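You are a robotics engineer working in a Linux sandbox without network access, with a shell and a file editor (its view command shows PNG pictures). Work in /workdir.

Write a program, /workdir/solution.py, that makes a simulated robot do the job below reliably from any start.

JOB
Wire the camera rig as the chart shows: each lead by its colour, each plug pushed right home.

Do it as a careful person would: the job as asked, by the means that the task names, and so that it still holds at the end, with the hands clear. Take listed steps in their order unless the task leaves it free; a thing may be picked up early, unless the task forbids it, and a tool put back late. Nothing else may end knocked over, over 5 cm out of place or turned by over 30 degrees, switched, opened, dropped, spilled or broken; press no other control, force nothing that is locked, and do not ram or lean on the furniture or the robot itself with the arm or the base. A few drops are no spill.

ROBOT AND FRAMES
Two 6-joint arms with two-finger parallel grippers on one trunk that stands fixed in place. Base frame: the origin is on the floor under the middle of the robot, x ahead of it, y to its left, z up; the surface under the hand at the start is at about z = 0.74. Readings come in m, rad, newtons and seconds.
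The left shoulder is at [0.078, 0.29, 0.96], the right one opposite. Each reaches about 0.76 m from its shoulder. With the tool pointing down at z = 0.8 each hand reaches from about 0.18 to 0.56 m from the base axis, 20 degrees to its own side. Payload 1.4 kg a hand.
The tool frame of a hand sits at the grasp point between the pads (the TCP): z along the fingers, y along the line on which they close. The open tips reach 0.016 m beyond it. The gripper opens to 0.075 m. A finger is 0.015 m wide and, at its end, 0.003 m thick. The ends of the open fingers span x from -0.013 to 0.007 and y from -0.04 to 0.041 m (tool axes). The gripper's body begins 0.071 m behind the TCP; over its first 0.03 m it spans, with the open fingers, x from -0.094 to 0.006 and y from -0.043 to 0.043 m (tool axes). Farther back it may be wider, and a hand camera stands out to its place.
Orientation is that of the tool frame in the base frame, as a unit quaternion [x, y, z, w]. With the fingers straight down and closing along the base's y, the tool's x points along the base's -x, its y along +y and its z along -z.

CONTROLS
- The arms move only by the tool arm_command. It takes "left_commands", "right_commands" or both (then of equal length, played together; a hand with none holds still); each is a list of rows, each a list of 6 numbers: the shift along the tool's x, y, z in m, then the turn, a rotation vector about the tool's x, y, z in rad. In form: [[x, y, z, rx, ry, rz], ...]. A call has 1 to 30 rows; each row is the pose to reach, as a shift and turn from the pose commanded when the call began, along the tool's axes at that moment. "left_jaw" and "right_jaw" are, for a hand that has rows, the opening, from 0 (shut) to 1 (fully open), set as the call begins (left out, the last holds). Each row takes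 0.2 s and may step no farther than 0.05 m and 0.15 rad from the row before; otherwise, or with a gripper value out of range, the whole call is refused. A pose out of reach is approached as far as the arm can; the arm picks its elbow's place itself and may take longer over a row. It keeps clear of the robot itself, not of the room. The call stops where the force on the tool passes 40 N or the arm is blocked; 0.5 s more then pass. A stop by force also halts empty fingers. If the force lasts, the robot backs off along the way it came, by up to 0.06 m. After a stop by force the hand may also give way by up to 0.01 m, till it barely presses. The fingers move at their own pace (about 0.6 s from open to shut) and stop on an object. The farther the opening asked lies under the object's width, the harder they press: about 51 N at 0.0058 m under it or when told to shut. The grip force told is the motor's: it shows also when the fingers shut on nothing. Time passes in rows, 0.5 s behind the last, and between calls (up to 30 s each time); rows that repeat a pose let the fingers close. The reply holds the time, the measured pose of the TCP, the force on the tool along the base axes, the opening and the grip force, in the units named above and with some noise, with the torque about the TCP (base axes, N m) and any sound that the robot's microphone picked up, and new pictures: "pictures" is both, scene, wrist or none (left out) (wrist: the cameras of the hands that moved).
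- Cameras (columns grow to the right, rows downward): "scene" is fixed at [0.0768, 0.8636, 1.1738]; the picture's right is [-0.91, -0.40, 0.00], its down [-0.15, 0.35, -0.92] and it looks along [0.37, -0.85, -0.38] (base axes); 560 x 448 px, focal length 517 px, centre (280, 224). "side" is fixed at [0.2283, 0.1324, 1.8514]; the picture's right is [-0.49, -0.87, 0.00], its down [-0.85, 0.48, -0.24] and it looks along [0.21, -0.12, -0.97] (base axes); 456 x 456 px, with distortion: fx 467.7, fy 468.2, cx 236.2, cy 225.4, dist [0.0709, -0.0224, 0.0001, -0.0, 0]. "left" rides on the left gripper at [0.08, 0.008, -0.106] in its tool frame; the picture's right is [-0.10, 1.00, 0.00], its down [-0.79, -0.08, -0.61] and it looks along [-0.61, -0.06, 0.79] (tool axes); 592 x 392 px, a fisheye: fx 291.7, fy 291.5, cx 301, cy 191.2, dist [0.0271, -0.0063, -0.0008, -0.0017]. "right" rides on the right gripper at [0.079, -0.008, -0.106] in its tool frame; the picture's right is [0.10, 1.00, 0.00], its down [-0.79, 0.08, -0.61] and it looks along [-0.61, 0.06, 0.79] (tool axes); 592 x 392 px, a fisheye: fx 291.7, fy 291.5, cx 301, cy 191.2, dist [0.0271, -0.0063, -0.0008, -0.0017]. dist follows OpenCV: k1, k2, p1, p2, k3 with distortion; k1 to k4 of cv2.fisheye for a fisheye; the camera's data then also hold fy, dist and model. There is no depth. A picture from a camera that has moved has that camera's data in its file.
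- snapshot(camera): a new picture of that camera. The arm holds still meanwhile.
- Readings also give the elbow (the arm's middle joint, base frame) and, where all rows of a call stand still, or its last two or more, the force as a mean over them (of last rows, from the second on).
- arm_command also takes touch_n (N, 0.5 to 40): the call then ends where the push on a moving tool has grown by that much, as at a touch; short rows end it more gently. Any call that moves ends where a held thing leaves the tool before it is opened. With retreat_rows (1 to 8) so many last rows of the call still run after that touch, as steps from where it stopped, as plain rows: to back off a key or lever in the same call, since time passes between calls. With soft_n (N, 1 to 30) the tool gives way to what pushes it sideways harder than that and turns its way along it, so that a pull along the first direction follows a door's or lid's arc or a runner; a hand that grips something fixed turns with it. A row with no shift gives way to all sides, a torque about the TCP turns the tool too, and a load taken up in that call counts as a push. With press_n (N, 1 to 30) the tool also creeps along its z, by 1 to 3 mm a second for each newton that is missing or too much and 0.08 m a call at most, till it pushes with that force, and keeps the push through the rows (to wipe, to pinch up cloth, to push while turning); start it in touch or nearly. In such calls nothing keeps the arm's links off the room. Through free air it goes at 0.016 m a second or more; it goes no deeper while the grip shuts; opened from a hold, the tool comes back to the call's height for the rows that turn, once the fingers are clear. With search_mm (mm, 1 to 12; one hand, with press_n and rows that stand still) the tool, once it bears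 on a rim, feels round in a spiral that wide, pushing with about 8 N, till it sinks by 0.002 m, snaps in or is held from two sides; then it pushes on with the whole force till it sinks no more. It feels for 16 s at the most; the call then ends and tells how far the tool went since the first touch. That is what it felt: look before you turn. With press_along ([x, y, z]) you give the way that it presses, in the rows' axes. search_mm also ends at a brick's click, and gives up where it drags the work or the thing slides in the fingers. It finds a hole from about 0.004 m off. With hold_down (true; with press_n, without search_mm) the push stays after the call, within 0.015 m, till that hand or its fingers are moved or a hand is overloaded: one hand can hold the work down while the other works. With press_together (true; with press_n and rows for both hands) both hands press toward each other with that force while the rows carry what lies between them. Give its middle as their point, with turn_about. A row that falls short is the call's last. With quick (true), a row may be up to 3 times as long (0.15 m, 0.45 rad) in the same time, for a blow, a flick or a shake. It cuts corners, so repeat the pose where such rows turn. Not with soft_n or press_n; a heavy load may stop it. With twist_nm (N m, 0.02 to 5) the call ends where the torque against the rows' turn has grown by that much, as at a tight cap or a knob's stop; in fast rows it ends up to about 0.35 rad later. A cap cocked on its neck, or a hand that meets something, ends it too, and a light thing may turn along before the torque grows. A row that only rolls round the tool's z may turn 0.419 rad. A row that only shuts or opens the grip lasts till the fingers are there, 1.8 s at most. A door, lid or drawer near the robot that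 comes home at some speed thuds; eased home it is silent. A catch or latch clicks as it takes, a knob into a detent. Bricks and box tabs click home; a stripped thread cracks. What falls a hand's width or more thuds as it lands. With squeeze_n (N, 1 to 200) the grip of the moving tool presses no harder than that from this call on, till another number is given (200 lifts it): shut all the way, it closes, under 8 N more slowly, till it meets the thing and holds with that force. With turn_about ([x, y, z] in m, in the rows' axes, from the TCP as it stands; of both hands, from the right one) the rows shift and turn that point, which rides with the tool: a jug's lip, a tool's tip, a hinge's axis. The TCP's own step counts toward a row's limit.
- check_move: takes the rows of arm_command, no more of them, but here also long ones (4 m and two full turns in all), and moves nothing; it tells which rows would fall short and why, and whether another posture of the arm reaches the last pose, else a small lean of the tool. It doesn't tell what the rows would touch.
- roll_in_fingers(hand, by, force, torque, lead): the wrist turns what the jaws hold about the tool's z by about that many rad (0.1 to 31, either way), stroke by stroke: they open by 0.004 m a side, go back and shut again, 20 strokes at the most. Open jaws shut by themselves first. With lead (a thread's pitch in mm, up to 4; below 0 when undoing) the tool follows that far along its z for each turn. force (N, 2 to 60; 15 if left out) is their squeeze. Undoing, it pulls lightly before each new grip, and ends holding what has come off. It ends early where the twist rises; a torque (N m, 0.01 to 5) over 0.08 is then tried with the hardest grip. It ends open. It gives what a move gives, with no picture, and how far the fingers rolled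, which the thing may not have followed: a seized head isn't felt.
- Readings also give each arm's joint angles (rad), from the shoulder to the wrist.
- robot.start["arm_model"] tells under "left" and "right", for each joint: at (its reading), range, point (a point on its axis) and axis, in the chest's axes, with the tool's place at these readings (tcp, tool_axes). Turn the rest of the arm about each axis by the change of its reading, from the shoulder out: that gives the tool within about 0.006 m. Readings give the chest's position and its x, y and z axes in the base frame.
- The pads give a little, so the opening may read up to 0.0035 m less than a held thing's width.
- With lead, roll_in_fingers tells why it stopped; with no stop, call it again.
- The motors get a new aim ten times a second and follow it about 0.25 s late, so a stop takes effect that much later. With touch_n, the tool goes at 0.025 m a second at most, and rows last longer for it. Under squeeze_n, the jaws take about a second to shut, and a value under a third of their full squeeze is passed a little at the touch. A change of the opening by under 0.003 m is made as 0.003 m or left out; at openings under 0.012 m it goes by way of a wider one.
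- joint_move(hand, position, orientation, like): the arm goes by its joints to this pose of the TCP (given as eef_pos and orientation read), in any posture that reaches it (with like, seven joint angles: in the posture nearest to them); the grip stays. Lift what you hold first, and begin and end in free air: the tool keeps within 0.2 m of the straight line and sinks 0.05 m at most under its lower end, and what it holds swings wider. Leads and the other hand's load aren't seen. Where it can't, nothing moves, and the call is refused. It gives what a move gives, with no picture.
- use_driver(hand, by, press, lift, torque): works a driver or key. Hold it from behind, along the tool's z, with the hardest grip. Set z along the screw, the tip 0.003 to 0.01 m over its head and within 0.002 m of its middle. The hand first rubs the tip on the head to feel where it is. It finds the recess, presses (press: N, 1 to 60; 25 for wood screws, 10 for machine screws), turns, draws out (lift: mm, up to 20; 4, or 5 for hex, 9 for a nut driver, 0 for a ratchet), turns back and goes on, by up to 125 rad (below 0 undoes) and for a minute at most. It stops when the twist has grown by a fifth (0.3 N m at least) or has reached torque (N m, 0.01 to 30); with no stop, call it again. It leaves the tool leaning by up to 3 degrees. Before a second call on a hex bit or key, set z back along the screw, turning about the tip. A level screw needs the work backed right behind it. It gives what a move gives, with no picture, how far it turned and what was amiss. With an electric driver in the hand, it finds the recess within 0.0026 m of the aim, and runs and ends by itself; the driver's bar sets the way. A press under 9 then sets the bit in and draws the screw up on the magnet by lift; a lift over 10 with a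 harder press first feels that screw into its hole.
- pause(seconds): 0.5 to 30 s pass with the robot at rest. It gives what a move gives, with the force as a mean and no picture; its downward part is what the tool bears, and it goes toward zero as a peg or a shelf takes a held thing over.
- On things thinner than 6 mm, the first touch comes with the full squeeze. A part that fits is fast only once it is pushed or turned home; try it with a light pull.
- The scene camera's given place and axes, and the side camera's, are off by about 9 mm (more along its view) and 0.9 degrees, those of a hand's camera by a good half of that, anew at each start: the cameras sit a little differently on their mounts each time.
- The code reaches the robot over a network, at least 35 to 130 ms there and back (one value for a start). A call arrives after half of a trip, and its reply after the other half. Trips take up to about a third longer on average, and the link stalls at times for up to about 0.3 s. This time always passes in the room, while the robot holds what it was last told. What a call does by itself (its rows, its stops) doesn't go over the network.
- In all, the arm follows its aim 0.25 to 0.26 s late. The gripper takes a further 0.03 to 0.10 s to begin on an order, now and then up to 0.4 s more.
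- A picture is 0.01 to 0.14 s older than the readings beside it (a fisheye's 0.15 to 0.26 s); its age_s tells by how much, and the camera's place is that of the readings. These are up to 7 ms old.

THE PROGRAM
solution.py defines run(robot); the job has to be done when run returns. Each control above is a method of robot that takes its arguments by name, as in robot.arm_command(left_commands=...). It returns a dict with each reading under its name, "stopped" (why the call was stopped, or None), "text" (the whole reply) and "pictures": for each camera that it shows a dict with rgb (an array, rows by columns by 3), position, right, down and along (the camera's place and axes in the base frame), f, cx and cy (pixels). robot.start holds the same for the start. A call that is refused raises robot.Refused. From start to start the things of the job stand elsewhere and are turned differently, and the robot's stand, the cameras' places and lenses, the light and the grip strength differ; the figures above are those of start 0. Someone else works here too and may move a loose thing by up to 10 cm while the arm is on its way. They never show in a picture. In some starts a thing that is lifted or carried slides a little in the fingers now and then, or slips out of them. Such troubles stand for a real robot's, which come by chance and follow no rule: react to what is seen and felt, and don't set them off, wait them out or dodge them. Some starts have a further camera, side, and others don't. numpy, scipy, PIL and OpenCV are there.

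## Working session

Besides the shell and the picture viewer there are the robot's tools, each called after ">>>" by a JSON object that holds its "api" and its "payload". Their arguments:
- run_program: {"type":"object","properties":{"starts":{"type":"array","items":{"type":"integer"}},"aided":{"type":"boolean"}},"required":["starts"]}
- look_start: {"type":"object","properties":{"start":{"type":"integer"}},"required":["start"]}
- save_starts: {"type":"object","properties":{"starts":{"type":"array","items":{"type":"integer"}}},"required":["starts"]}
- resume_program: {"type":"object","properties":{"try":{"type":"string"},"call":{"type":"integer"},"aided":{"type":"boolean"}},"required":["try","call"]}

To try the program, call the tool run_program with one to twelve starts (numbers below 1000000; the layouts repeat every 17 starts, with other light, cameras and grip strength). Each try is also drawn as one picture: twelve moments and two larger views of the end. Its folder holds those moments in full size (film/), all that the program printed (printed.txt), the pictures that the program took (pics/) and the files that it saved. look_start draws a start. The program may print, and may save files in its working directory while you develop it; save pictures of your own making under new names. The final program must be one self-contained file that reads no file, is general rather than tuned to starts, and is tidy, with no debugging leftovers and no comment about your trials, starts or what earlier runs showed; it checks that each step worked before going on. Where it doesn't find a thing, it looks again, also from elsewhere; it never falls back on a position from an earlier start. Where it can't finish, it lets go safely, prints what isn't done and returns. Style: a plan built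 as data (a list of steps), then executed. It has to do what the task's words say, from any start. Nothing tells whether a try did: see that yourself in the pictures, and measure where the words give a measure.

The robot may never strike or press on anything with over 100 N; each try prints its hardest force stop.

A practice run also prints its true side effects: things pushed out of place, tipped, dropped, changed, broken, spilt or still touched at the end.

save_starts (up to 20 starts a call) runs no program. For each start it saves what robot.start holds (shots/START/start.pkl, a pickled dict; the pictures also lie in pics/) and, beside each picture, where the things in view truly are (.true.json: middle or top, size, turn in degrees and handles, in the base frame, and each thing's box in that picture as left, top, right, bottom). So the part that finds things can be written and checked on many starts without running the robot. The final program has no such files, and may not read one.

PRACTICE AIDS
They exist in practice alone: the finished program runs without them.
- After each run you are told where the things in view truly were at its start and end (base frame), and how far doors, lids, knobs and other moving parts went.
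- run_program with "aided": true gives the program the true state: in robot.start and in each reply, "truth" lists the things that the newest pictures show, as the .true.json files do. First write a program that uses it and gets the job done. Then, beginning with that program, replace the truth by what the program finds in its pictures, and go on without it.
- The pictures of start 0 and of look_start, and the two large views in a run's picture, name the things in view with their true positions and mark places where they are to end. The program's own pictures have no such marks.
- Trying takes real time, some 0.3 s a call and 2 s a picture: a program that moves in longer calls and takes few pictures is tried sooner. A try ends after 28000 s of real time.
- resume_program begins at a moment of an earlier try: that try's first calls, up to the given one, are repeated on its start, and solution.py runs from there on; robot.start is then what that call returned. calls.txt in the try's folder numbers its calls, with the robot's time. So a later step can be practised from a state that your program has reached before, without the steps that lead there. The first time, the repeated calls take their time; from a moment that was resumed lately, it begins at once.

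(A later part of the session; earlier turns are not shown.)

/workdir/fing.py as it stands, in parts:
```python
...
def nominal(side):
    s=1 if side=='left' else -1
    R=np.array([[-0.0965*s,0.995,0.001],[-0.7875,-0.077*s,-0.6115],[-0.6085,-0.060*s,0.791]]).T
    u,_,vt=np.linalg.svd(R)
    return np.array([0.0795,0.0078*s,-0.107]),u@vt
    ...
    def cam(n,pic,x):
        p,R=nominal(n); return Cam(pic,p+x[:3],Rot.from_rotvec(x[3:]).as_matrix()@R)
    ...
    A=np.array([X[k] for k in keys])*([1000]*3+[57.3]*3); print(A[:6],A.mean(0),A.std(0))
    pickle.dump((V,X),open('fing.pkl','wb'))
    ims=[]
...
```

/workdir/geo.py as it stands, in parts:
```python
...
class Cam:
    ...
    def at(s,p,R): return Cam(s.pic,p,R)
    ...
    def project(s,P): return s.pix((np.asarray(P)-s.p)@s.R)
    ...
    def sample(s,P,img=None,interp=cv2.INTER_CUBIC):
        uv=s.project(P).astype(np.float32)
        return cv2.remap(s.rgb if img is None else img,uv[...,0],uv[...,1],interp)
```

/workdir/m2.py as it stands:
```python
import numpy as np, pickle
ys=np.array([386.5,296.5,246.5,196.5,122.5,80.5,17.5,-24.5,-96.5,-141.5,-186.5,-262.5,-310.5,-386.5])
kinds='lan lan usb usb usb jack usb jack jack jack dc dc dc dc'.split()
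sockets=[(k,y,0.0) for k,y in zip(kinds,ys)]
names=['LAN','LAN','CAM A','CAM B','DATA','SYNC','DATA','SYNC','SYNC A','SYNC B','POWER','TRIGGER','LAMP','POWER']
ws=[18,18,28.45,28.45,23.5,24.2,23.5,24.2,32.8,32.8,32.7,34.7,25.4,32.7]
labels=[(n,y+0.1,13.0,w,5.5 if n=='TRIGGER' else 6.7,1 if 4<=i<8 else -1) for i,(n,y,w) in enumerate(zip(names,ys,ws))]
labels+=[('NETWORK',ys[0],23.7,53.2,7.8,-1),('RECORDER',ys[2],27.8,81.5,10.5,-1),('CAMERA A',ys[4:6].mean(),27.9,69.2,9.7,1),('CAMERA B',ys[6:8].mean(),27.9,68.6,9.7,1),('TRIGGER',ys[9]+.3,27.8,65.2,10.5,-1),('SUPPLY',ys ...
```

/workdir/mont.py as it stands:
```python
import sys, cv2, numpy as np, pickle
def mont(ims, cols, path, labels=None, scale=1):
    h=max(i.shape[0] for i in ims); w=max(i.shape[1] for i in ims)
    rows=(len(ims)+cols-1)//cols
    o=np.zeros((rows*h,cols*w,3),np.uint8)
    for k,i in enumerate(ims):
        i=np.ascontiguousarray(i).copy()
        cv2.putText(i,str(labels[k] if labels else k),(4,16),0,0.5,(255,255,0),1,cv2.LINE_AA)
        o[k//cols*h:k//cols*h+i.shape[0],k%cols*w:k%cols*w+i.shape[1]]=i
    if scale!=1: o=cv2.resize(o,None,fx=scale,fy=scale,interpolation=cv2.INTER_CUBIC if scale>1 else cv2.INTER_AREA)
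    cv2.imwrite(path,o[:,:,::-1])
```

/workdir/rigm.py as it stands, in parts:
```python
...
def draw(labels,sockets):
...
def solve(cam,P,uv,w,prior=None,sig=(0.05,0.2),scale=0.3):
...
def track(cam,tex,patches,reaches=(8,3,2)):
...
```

View /workdir/v/a.png

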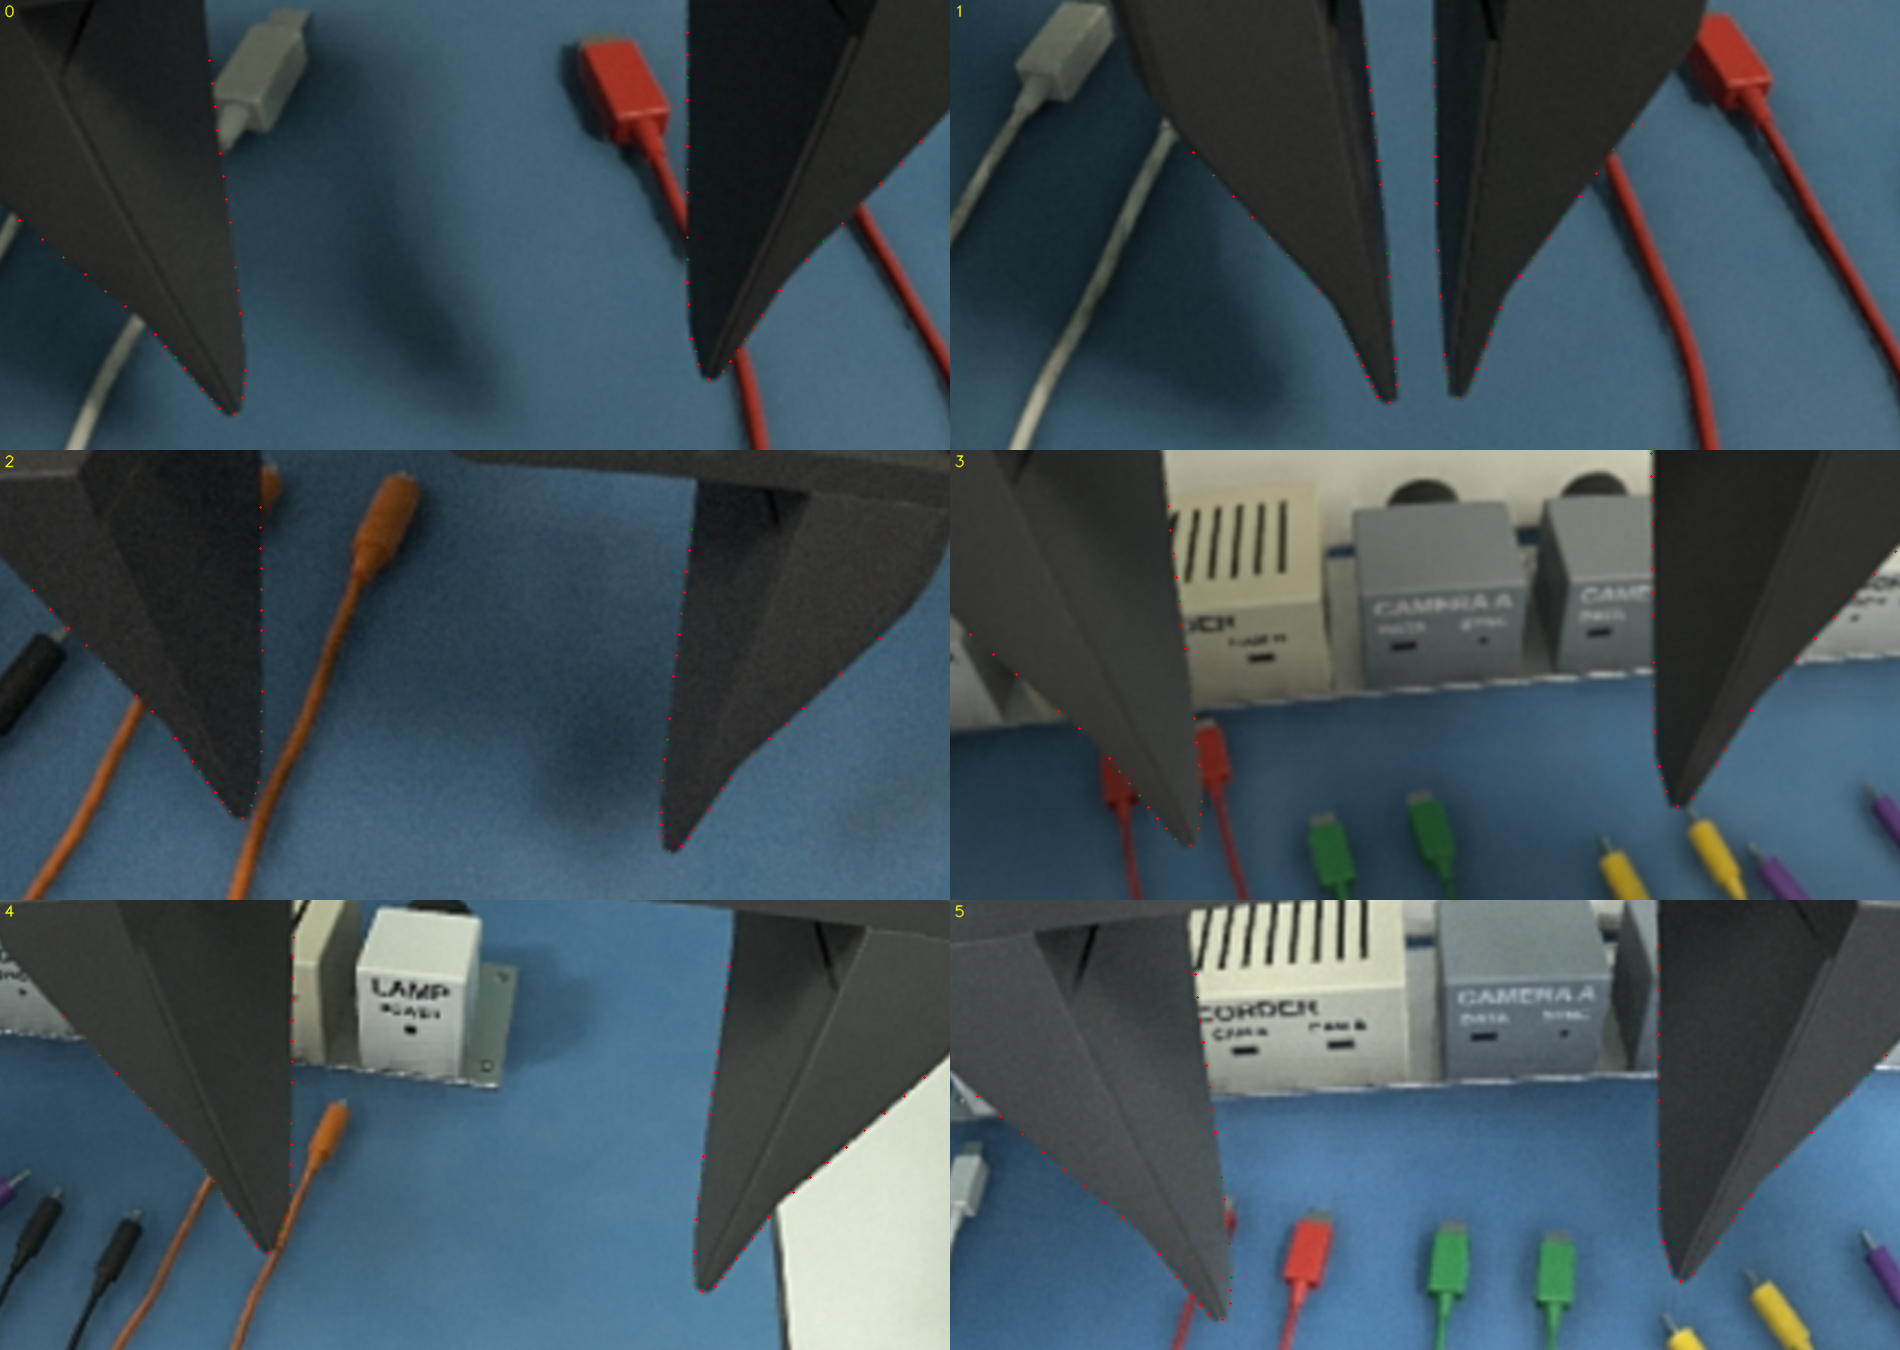

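```bash
cd /workdir; cat > trk4.py <<'E'
from geo import *
from rigm import *
from m2 import *
tex,patches=draw(labels,sockets)
out=[]
for run in ('002','004'):
    log=pickle.load(open(f'runs/{run}_start0/log.pkl','rb'))
    if run=='004': log=log[1]
    for n,p,R,r in log:
        if not r.get('pictures') or n=='snap': continue
        c=Cam(r['pictures'][n]); best=None
        mp=np.array(r[n+'_eef_pos']); y=mp[1]
        if n=='left': dR=Rot.from_rotvec(np.radians([2.1-9.3*y,2.2+2.6*y,0.65])); off=[.535,-0.009+0.04*y,.786]
        else: dR=Rot.from_rotvec(np.radians([-0.5-9.5*y,2.3,-0.3])); off=[.548,0.019+0.036*y,.777]
        dR=dR.as_matrix()
        for dz in (0,-.008,.008):
          for dy in (0,-.01,.01):
            c0=c.at(dR@(c.p-mp)+mp-off+[0,dy,dz],dR@c.R)
            t=track(c0,tex,patches)
            if t and (best is None or (t[4]<0.5).sum()>(best[4]<0.5).sum()): best=t
            if best and (best[4]<.5).sum()>18: break
        if best and (best[4]<.5).sum()>=10:
            out.append((n,best[0],r[n+'_gripper_width'],best[5]))
        print(n,np.round(p,2),best and ((best[4]<.5).sum(),np.round(np.sqrt(np.diag(best[5]))*1000,1)))
pickle.dump(out,open('trk4.pkl','wb'))
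E
python3 trk4.py | awk '{printf "%s | ", $0} NR%2==0{print ""}'; python3 - <<'E'
from geo import *
from mont import mont
D=pickle.load(open('/workdir/trk4.pkl','rb'))
ims=[]
X,Y=np.meshgrid(np.arange(0,-.22,-.001),np.arange(.5,-.45,-.001),indexing='ij')
for n,c,w,cov in D[::5]:
    ims.append(c.sample(np.stack([X,Y,0*X-0.031],-1)))
mont(ims,2,'/workdir/v/a.png')
E
```

```text
left [0.49 0.45 0.8 ] (np.int64(14), array([1. , 0.5, 1.2, 1.6, 7.1, 3.6])) | left [0.49 0.35 0.8 ] (np.int64(15), array([0.7, 0.4, 1.4, 1. , 8.8, 2.1])) | 
left [0.49 0.25 0.8 ] (np.int64(30), array([0.4, 0.2, 1. , 0.4, 6.1, 0.6])) | left [0.49 0.15 0.8 ] (np.int64(25), array([0.4, 0.2, 1. , 0.4, 6.1, 0.7])) | 
left [0.49 0.05 0.8 ] (np.int64(34), array([0.4, 0.1, 0.8, 0.3, 5.3, 0.5])) | left [0.44 0.05 0.79] (np.int64(34), array([0.5, 0.2, 1.1, 0.3, 6. , 0.5])) | 
left [0.41 0.17 0.79] (np.int64(21), array([0.7, 0.3, 1.8, 0.4, 8.4, 0.8])) | left [0.46 0.27 0.79] (np.int64(24), array([0.7, 0.4, 1.2, 1. , 6.9, 1.6])) | 
left [0.48 0.42 0.79] (np.int64(18), array([0.8, 0.5, 1.1, 1.7, 6.5, 2.8])) | left [0.35 0.42 0.9 ] (np.int64(14), array([ 3.4,  2.4,  3.6,  5.8, 11.6,  7.6])) | 
right [ 0.49 -0.35  0.8 ] (np.int64(23), array([0.8, 0.4, 1.4, 0.9, 8.1, 1.9])) | right [ 0.49 -0.25  0.8 ] (np.int64(27), array([0.5, 0.2, 1.2, 0.4, 6.9, 0.7])) | 
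right [ 0.49 -0.15  0.8 ] (np.int64(46), array([0.4, 0.1, 0.9, 0.3, 5. , 0.4])) | right [ 0.49 -0.05  0.8 ] (np.int64(35), array([0.4, 0.2, 1. , 0.3, 5.6, 0.5])) | 
right [ 0.42 -0.25  0.79] (np.int64(15), array([ 1.1,  0.6,  2.8,  0.8, 12.5,  1.5])) | right [ 0.35 -0.3   0.9 ] (np.int64(14), array([ 2.9,  1.7,  3.5,  2.9, 13. ,  3.5])) | 
left [0.33 0.34 0.8 ] (np.int64(11), array([ 5.3,  2.3,  4.5,  5.9, 13.5, 11.5])) | left [0.33 0.34 0.8 ] (np.int64(12), array([ 4.7,  2.1,  4.3,  5.2, 12.8, 10.9])) | 
left [0.33 0.34 0.8 ] (np.int64(12), array([ 4.7,  2.1,  4.3,  5.2, 13. , 11.1])) | left [0.33 0.34 0.8 ] (np.int64(12), array([ 4.7,  2.1,  4.3,  5.2, 12.9, 11. ])) | 
left [0.33 0.34 0.8 ] (np.int64(12), array([ 4.7,  2.1,  4.3,  5.2, 12.9, 11. ])) | right [ 0.33 -0.42  0.8 ] None | 
right [ 0.33 -0.42  0.8 ] None | right [ 0.33 -0.42  0.8 ] None | 
right [ 0.33 -0.42  0.8 ] None | right [ 0.33 -0.42  0.8 ] None | 
right [ 0.4  -0.08  0.8 ] (np.int64(15), array([1.1, 0.9, 1.6, 2.6, 9.3, 5. ])) | right [ 0.4  -0.07  0.79] (np.int64(14), array([ 1.5,  1.7,  2.9,  2.2, 15.1,  9.7])) | 
left [0.46 0.44 0.78] None | left [0.48 0.44 0.78] (np.int64(16), array([1.1, 0.5, 1.4, 1.4, 7.6, 3.7])) | 
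left [0.46 0.44 0.78] (np.int64(6), array([ 2. ,  1.7,  2.9,  4.3, 18.9,  8.7])) | left [0.45 0.44 0.78] (np.int64(14), array([1.1, 0.6, 1.6, 2.3, 8.4, 3.8])) | 
left [0.44 0.27 0.78] (np.int64(6), array([ 2.4,  1.3,  3.5,  2.4, 22.1,  5.2])) | left [0.45 0.27 0.78] (np.int64(20), array([0.6, 0.4, 1.8, 0.7, 9.1, 1.9])) | 
left [0.44 0.27 0.78] (np.int64(8), array([ 1.8,  0.7,  3.5,  1.9, 20.6,  3. ])) | left [0.42 0.27 0.78] (np.int64(18), array([0.9, 0.5, 1.6, 1.5, 8.2, 2.3])) | 
left [0.38 0.16 0.78] (np.int64(8), array([ 2.7,  8.7,  5.7,  8.3, 25.6, 35.9])) | left [0.39 0.16 0.78] (np.int64(20), array([ 0.6,  0.3,  3.5,  0.4, 13.5,  0.8])) | 
left [0.38 0.16 0.78] (np.int64(14), array([ 1.3,  0.7,  4. ,  1.1, 17.1,  2.6])) | left [0.36 0.16 0.78] (np.int64(21), array([0.9, 0.5, 2.3, 0.6, 9.4, 1.2])) | 
left [0.47 0.03 0.78] (np.int64(16), array([0.7, 0.6, 1.2, 1.7, 8.3, 3.1])) | left [0.49 0.03 0.78] (np.int64(30), array([0.3, 0.1, 0.9, 0.3, 5.7, 0.5])) | 
left [0.47 0.03 0.78] (np.int64(14), array([ 0.8,  0.4,  1.5,  1. , 10. ,  1.6])) | left [0.46 0.03 0.78] (np.int64(30), array([0.5, 0.2, 0.8, 0.4, 5.3, 0.5])) | 
right [ 0.45 -0.1   0.78] (np.int64(16), array([ 1. ,  0.8,  1.8,  1.7, 10.3,  3.2])) | right [ 0.46 -0.1   0.78] (np.int64(33), array([0.4, 0.2, 1.4, 0.3, 6.7, 0.5])) | 
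right [ 0.45 -0.1   0.78] (np.int64(11), array([ 1.5,  0.8,  2.3,  2.5, 14.3,  4.1])) | right [ 0.43 -0.1   0.78] (np.int64(14), array([ 1.2,  0.6,  2. ,  1.2, 10.1,  1.5])) | 
right [ 0.4  -0.24  0.78] (np.int64(13), array([ 2.1,  3.3,  3.9,  4.6, 17. , 13.4])) | right [ 0.4  -0.24  0.78] (np.int64(16), array([ 0.8,  0.4,  3.2,  0.6, 12.4,  1.2])) | 
right [ 0.4  -0.24  0.78] (np.int64(11), array([ 1.3,  2.4,  3.2,  3.7, 15.3,  9.7])) | right [ 0.38 -0.24  0.78] (np.int64(19), array([1.1, 1.1, 2.3, 1.2, 9.5, 2.6])) | 
right [ 0.46 -0.33  0.78] (np.int64(9), array([ 1.5,  0.6,  2.6,  1.6, 15.8,  2.5])) | right [ 0.48 -0.33  0.78] (np.int64(22), array([0.9, 0.5, 1.5, 1.1, 8.1, 2.9])) | 
right [ 0.46 -0.33  0.78] (np.int64(15), array([ 1.3,  0.5,  1.8,  1.6, 12.4,  2.8])) | right [ 0.46 -0.33  0.78] (np.int64(17), array([1.1, 0.6, 1.7, 2.5, 8.4, 3.2])) | 
```

View /workdir/v/a.png

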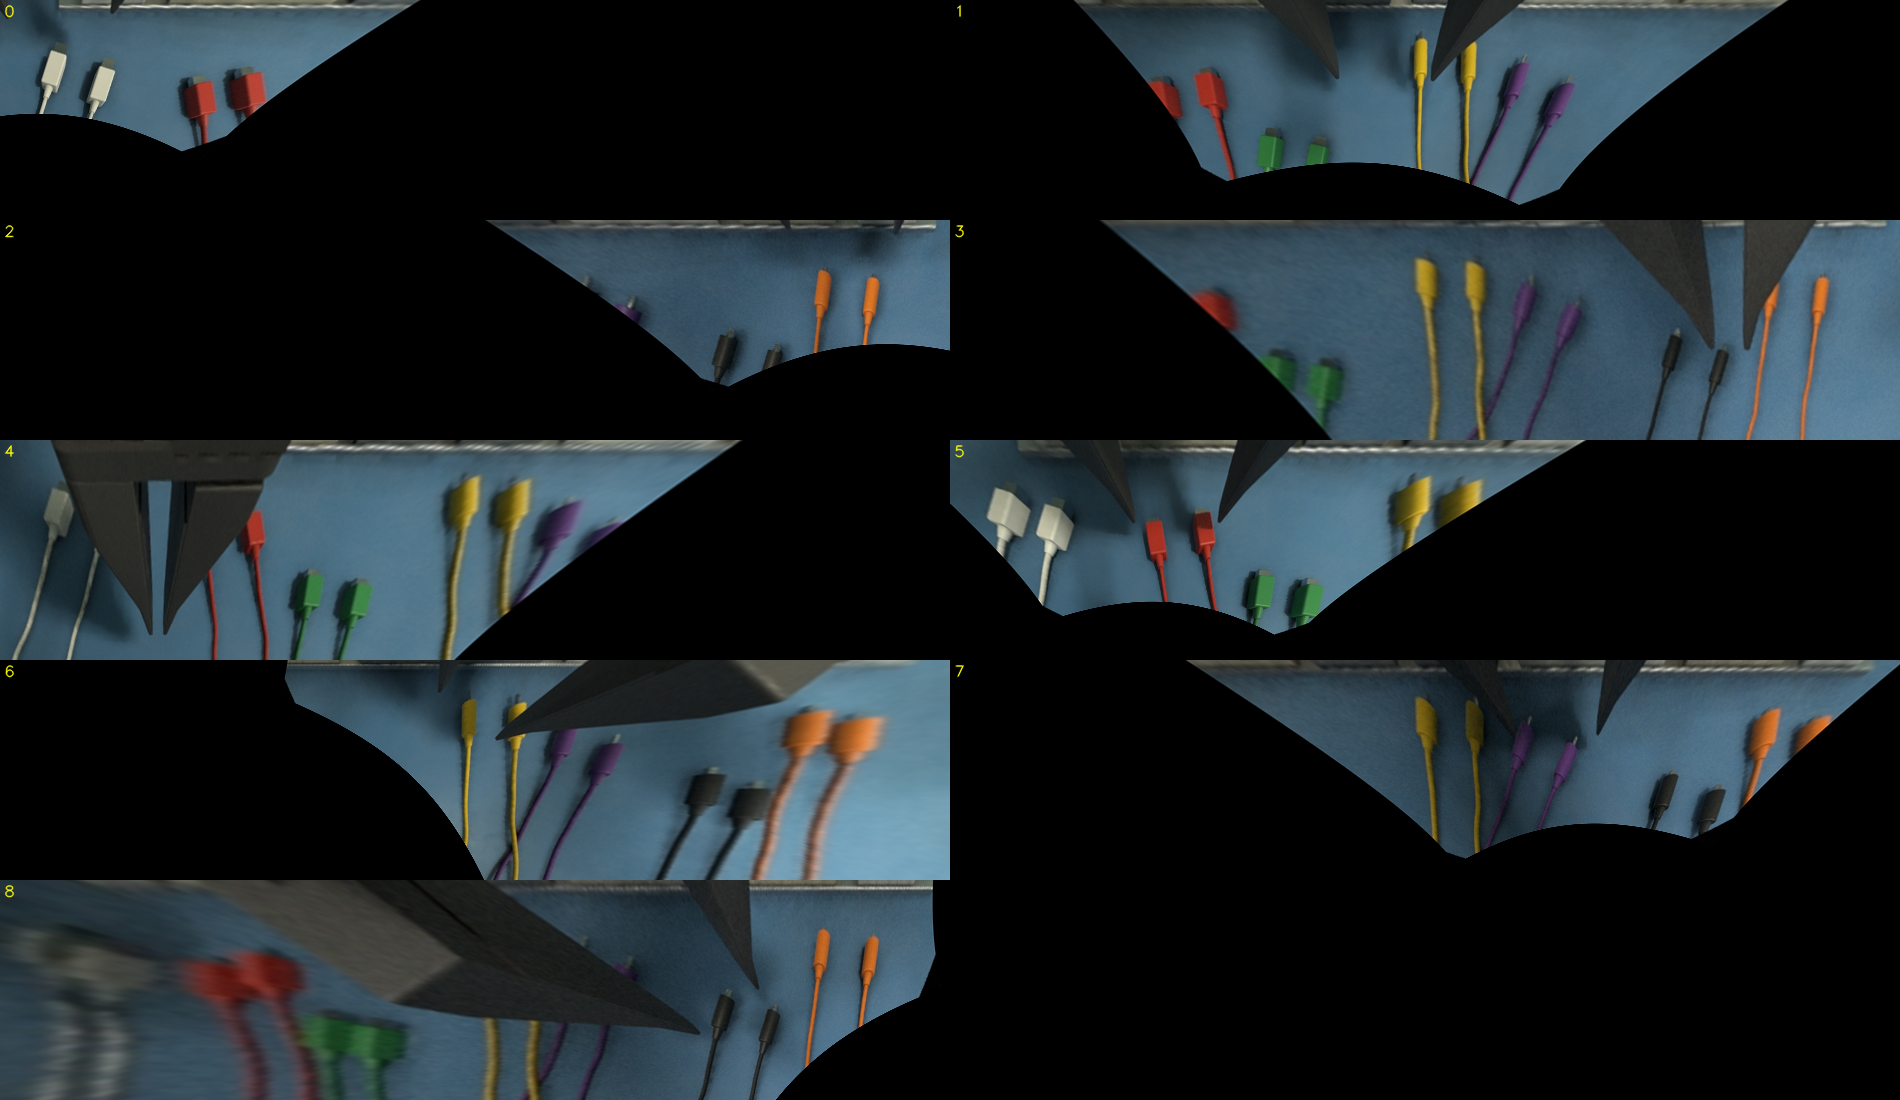

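```bash
cd /workdir; cat > plugm.py <<'E'
from geo import *
from scipy.ndimage import gaussian_filter1d
import itertools
# body length, width, height, fillet, boot length, boot d0, boot d1, nose length, nose w, nose h
DIM={'lan':[30,17,14,1.5,13,9,6,13,11.7,8],'usb':[28,17,12,1.5,12,9,6,12,12,4.5],'jack':[30,13,13,1,13,9,6,14,3.5,3.5],'dc':[30,13,13,1,13,9,6,9.5,5.5,5.5]}
KIND=dict(white='lan',red='usb',green='usb',yellow='jack',purple='jack',black='dc',orange='dc')
AXIS=dict(white=(1,0,0),red=(1,-1,0),green=(-.5,1,-.6),yellow=(.5,.5,-.8),purple=(.6,-1,.45),black=(0,-.3,-.5),orange=(.9,0,-.6))
def ring(x,d,n=28):
    a=np.arange(n)*2*np.pi/n
    return np.c_[np.full(n,x),d/2*np.cos(a),d/2*np.sin(a)]
def parts(kind,dim):
    L,W,H,r,B,d0,d1,N,nw,nh=dim
    sg=np.array(list(itertools.product((-1,1),repeat=3)))
    if kind in('lan','usb'):
        dirs=np.array([v for v in itertools.product((0,1),repeat=3) if any(v)],float); dirs/=np.linalg.norm(dirs,axis=1)[:,None]
        body=(sg[:,None]*(np.array([L,W,H])/2-r+r*dirs)[None]).reshape(-1,3)-[L/2,0,0]
        nose=sg*np.array([N,nw,nh])/2+[N/2,0,0]
    else:
        body=np.vstack([ring(x,d) for x,d in ((0,W-2*r),(-.3*r,W-.6*r),(-r,W),(r-L,W),(.3*r-L,W-.6*r),(-L,W-2*r))])
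        nose=np.vstack([ring(0,nw,16),ring(N,nw,16)])
    boot=np.vstack([ring(-L,d0),ring(-L-B,d1)])
    return [body/1000,boot/1000,nose/1000]
def contour(cam,pts,p,R,step=1.5):
    """returns part index, i, j, f, uv, normal"""
    hulls=[]
    for P in pts:
        uv=cam.project(P@R.T+p); h=cv2.convexHull(uv.astype(np.float32),returnPoints=False)[:,0]
        a=uv[h]; d=np.roll(a,-1,0)-a; l=np.linalg.norm(d,axis=1)+1e-9; n=d[:,::-1]*[1,-1]/l[:,None]
        if ((a-a.mean(0))*n).sum()<0: n=-n
        hulls.append((h,a,d,l,n))
    out=[]; base=np.r_[0,np.cumsum([len(P) for P in pts])]
    for k,(h,a,d,l,n) in enumerate(hulls):
        c=np.r_[0,np.cumsum(l)]; s=np.arange(step/2,c[-1],step); e=np.searchsorted(c,s)-1; f=(s-c[e])/l[e]
        uv=a[e]+f[:,None]*d[e]; keep=np.ones(len(s),bool)
        for m,(_,a2,_,_,n2) in enumerate(hulls):
            if m!=k and not(k==0 and m==2): keep&=((uv[:,None]-a2)*n2).sum(2).max(1)>1.0
        if k==1: keep&=(pts[1][h[e],0]!=pts[1][np.roll(h,-1)[e],0])
        out.append(np.c_[np.full(len(s),k),base[k]+h[e],base[k]+np.roll(h,-1)[e],f,uv,n[e]][keep])
    o=np.vstack(out)
    return o[:,0].astype(int),o[:,1].astype(int),o[:,2].astype(int),o[:,3],o[:,4:6],o[:,6:8]
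def edges(img,uv,n,reach,both=False):
    t=np.arange(-reach-2,reach+2.01,0.25); tang=n[:,::-1]*[1,-1]
    prof=0
    for k in (-.7,0,.7):
        g=(uv[:,None]+t[None,:,None]*n[:,None]+k*tang[:,None]).astype(np.float32)
        prof=prof+cv2.remap(img,g[...,0],g[...,1],cv2.INTER_CUBIC)/3
    d=-gaussian_filter1d(prof,2.0,axis=1,order=1)*4
    if both: d=np.linalg.norm(d,axis=2)
    i=d[:,8:-8].argmax(1)+8; r=np.arange(len(uv))
    a,b,c=d[r,i-1],d[r,i],d[r,i+1]
    off=t[i]+0.25*np.clip(0.5*(a-c)/np.minimum(a+c-2*b,-1e-6),-1,1)
    return off,np.where((i>8)&(i<len(t)-9),b,0)
E
cat > pba.py <<'E'
from plugm import *
import fing
from mont import mont
np.set_printoptions(suppress=True,linewidth=200,precision=2)
D=pickle.load(open('trk4.pkl','rb')); V,XM=pickle.load(open('fing.pkl','rb'))
D=[d for d in D if np.sqrt(d[3][4,4])<0.0155 and d[1].p[2]<0.13]
init=[('white',50,60,-18),('white',98,68,-18),('red',200,93,10),('red',246,87,10),('green',310,146,-8),('green',357,155,-11),('yellow',471,56,0),('yellow',519,58,0),('purple',565,77,-18),('purple',610,98,-24),('black',724,128,-15),('black',771,145,-15),('orange',822,68,-5),('orange',871,72,-5)]
PL=[]
for c,u,v,a in init:
    a=np.radians(a); PL.append([-v/1000+0.012*np.cos(a),.5-u/1000+0.012*np.sin(a),-.031,a])
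PL=np.array(PL); kinds=list(DIM); dims=np.array([DIM[k] for k in kinds],float); dims0=dims.copy()
def gmask(n,c,w):
    p,R=fing.nominal(n); x=XM[n]; ct=c.at(p+x[:3],Rot.from_rotvec(x[3:]).as_matrix()@R)
    m=np.zeros(c.rgb.shape[:2],np.uint8)
    for s in (1,-1):
        W=(np.vstack([V,[[-.09,0,-.07],[.006,.03,-.08]]])+[0,w/2,0])*[1,s,1]
        cv2.fillPoly(m,[ct.project(W).round().astype(np.int32)],1)
    m[300:]=1; m[:3]=1; m[:,:25]=1; m[:,-25:]=1
    return cv2.dilate(m,np.ones((7,7)))
GM=[gmask(n,c,w) for n,c,w,_ in D]
CX=np.zeros((len(D),6))
def camk(k,x): c=D[k][1]; return c.at(c.p+x[:3],Rot.from_rotvec(x[3:]).as_matrix()@c.R)
Rz=lambda a:Rot.from_rotvec([0,0,a]).as_matrix()
N=56+40+6*len(D)
for it,reach in enumerate((8,8,6,5,4,3,3,2,2,1.5,1.5,1.5)):
    H=np.zeros((N,N)); g=np.zeros(N); es=[]; show=[]
    for k in range(len(D)):
        c=camk(k,CX[k]); rgb=c.rgb.astype(np.float32)
        for j,(col,*_) in enumerate(init):
            ki=kinds.index(KIND[col]); dist=np.linalg.norm(PL[j,:3]-c.p)
            if dist>0.22: continue
            pts=parts(KIND[col],dims[ki]); pk,a,b,f,uv,n=contour(c,pts,PL[j,:3],Rz(PL[j,3]))
            ok=(uv>0).all(1)&(uv<[591,391]).all(1); ok[ok]=GM[k][uv[ok,1].astype(int),uv[ok,0].astype(int)]==0
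            if it<5: ok&=pk<2
            if ok.sum()<40: continue
            pk,a,b,f,uv,n=[v[ok] for v in (pk,a,b,f,uv,n)]
            off,st=edges(rgb@np.float32(AXIS[col]),uv,n,reach)
            o2,s2=edges(rgb,uv,n,reach,True); off=np.where(pk==2,o2,off); st=np.where(pk==2,s2,st)
            def F(z):
                P=np.vstack(parts(KIND[col],z[4:14])); P=P[a]*(1-f[:,None])+P[b]*f[:,None]
                return (camk(k,z[14:]).project(P@Rz(z[3]).T+z[:3])*n).sum(1)
            z=np.r_[PL[j],dims[ki],CX[k]]; f0=F(z); J=np.stack([(F(z+d)-f0)/1e-6 for d in np.eye(20)*1e-6],1)
            w=np.clip((st-3)/8,0,1)/(1+(off/max(.35,reach/3))**2)**2/0.5**2
            idx=np.r_[4*j:4*j+4,56+10*ki:66+10*ki,96+6*k:102+6*k]
            H[np.ix_(idx,idx)]+=J.T@(w[:,None]*J); g[idx]-=J.T@(w*off); es.append(abs(off[st>4]))
            show.append((dist,j,k,uv))
        I=np.linalg.inv(D[k][3])*4; sl=slice(96+6*k,102+6*k); H[sl,sl]+=I; g[sl]+=I@CX[k]
    pw=1/(0.01 if it<4 else 1.5)**2
    H[56:96,56:96]+=np.eye(40)*pw; g[56:96]+=pw*(dims-dims0).ravel(); H[:56,:56]+=np.eye(56)*1e3
    dx=-np.linalg.solve(H,g); PL+=dx[:56].reshape(-1,4); dims+=dx[56:96].reshape(4,10); CX+=dx[96:].reshape(-1,6)
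    print(it,np.median(np.concatenate(es)))
print(dims); print(np.c_[PL[:,:3]*1000,np.degrees(PL[:,3])]); print(CX.mean(0)*1000,CX.std(0)*1000)
ims=[]
for j in range(0,14,2):
    for dist,j_,k,uv in sorted([s for s in show if s[1] in (j,j+1)],key=lambda s:s[0])[:3]:
        x0,y0=(uv.mean(0)-45).astype(int).clip(0); im=cv2.resize(D[k][1].rgb[y0:y0+90,x0:x0+90],None,fx=3,fy=3,interpolation=cv2.INTER_CUBIC)
        for u in (uv-[x0,y0])*3+1: cv2.circle(im,(round(u[0]),round(u[1])),0,(0,255,255),-1)
        ims.append(np.rot90(im,2))
mont(ims,6,'v/a.png')
E
time python3 pba.py
```

```text
0 2.885932143777609
1 0.9781512636691332
2 0.3961148038506508
3 0.31717173755168915
4 0.28828177601099014
5 0.23874943936243653
6 0.2174467332661152
7 0.19933573342859745
8 0.19635465182363987
9 0.1886853538453579
10 0.18945524469017982
11 0.19175023771822453
[[29.84 16.62 14.32  1.67 12.95  5.91  7.35 13.34 12.88  8.13]
 [30.47 16.92 11.73  2.07 11.67  8.55  5.07 11.47 12.36  3.94]
 [31.41 12.81 13.    0.28 13.12  8.74  4.8  13.22  2.35  3.5 ]
 [31.12 12.7  13.    0.02 13.04  8.46  5.12  8.18  5.06  5.5 ]]
[[ -56.02  442.3   -23.57  -17.7 ]
 [ -55.03  398.76  -29.78  -10.84]
 [ -83.26  299.12  -33.92    9.17]
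 [ -74.81  251.2   -33.55    8.53]
 [-134.88  183.37  -35.69   -7.66]
 [-144.39  135.02  -34.93  -11.58]
 [ -40.71   28.71  -35.03   -0.37]
 [ -44.03  -20.95  -35.     -1.29]
 [ -64.12  -74.84  -35.15  -18.32]
 [ -84.49 -120.83  -35.31  -23.32]
 [-115.12 -223.94  -35.49  -17.23]
 [-130.   -271.71  -35.67  -17.31]
 [ -52.51 -323.17  -34.66   -7.83]
 [ -59.34 -372.77  -34.88   -8.03]]
[ 0.21  0.03  0.63 -0.03  3.32 -0.13] [0.53 0.31 1.03 0.47 5.23 1.66]
real	0m13.522s
user	0m13.087s
sys	0m0.211s
```

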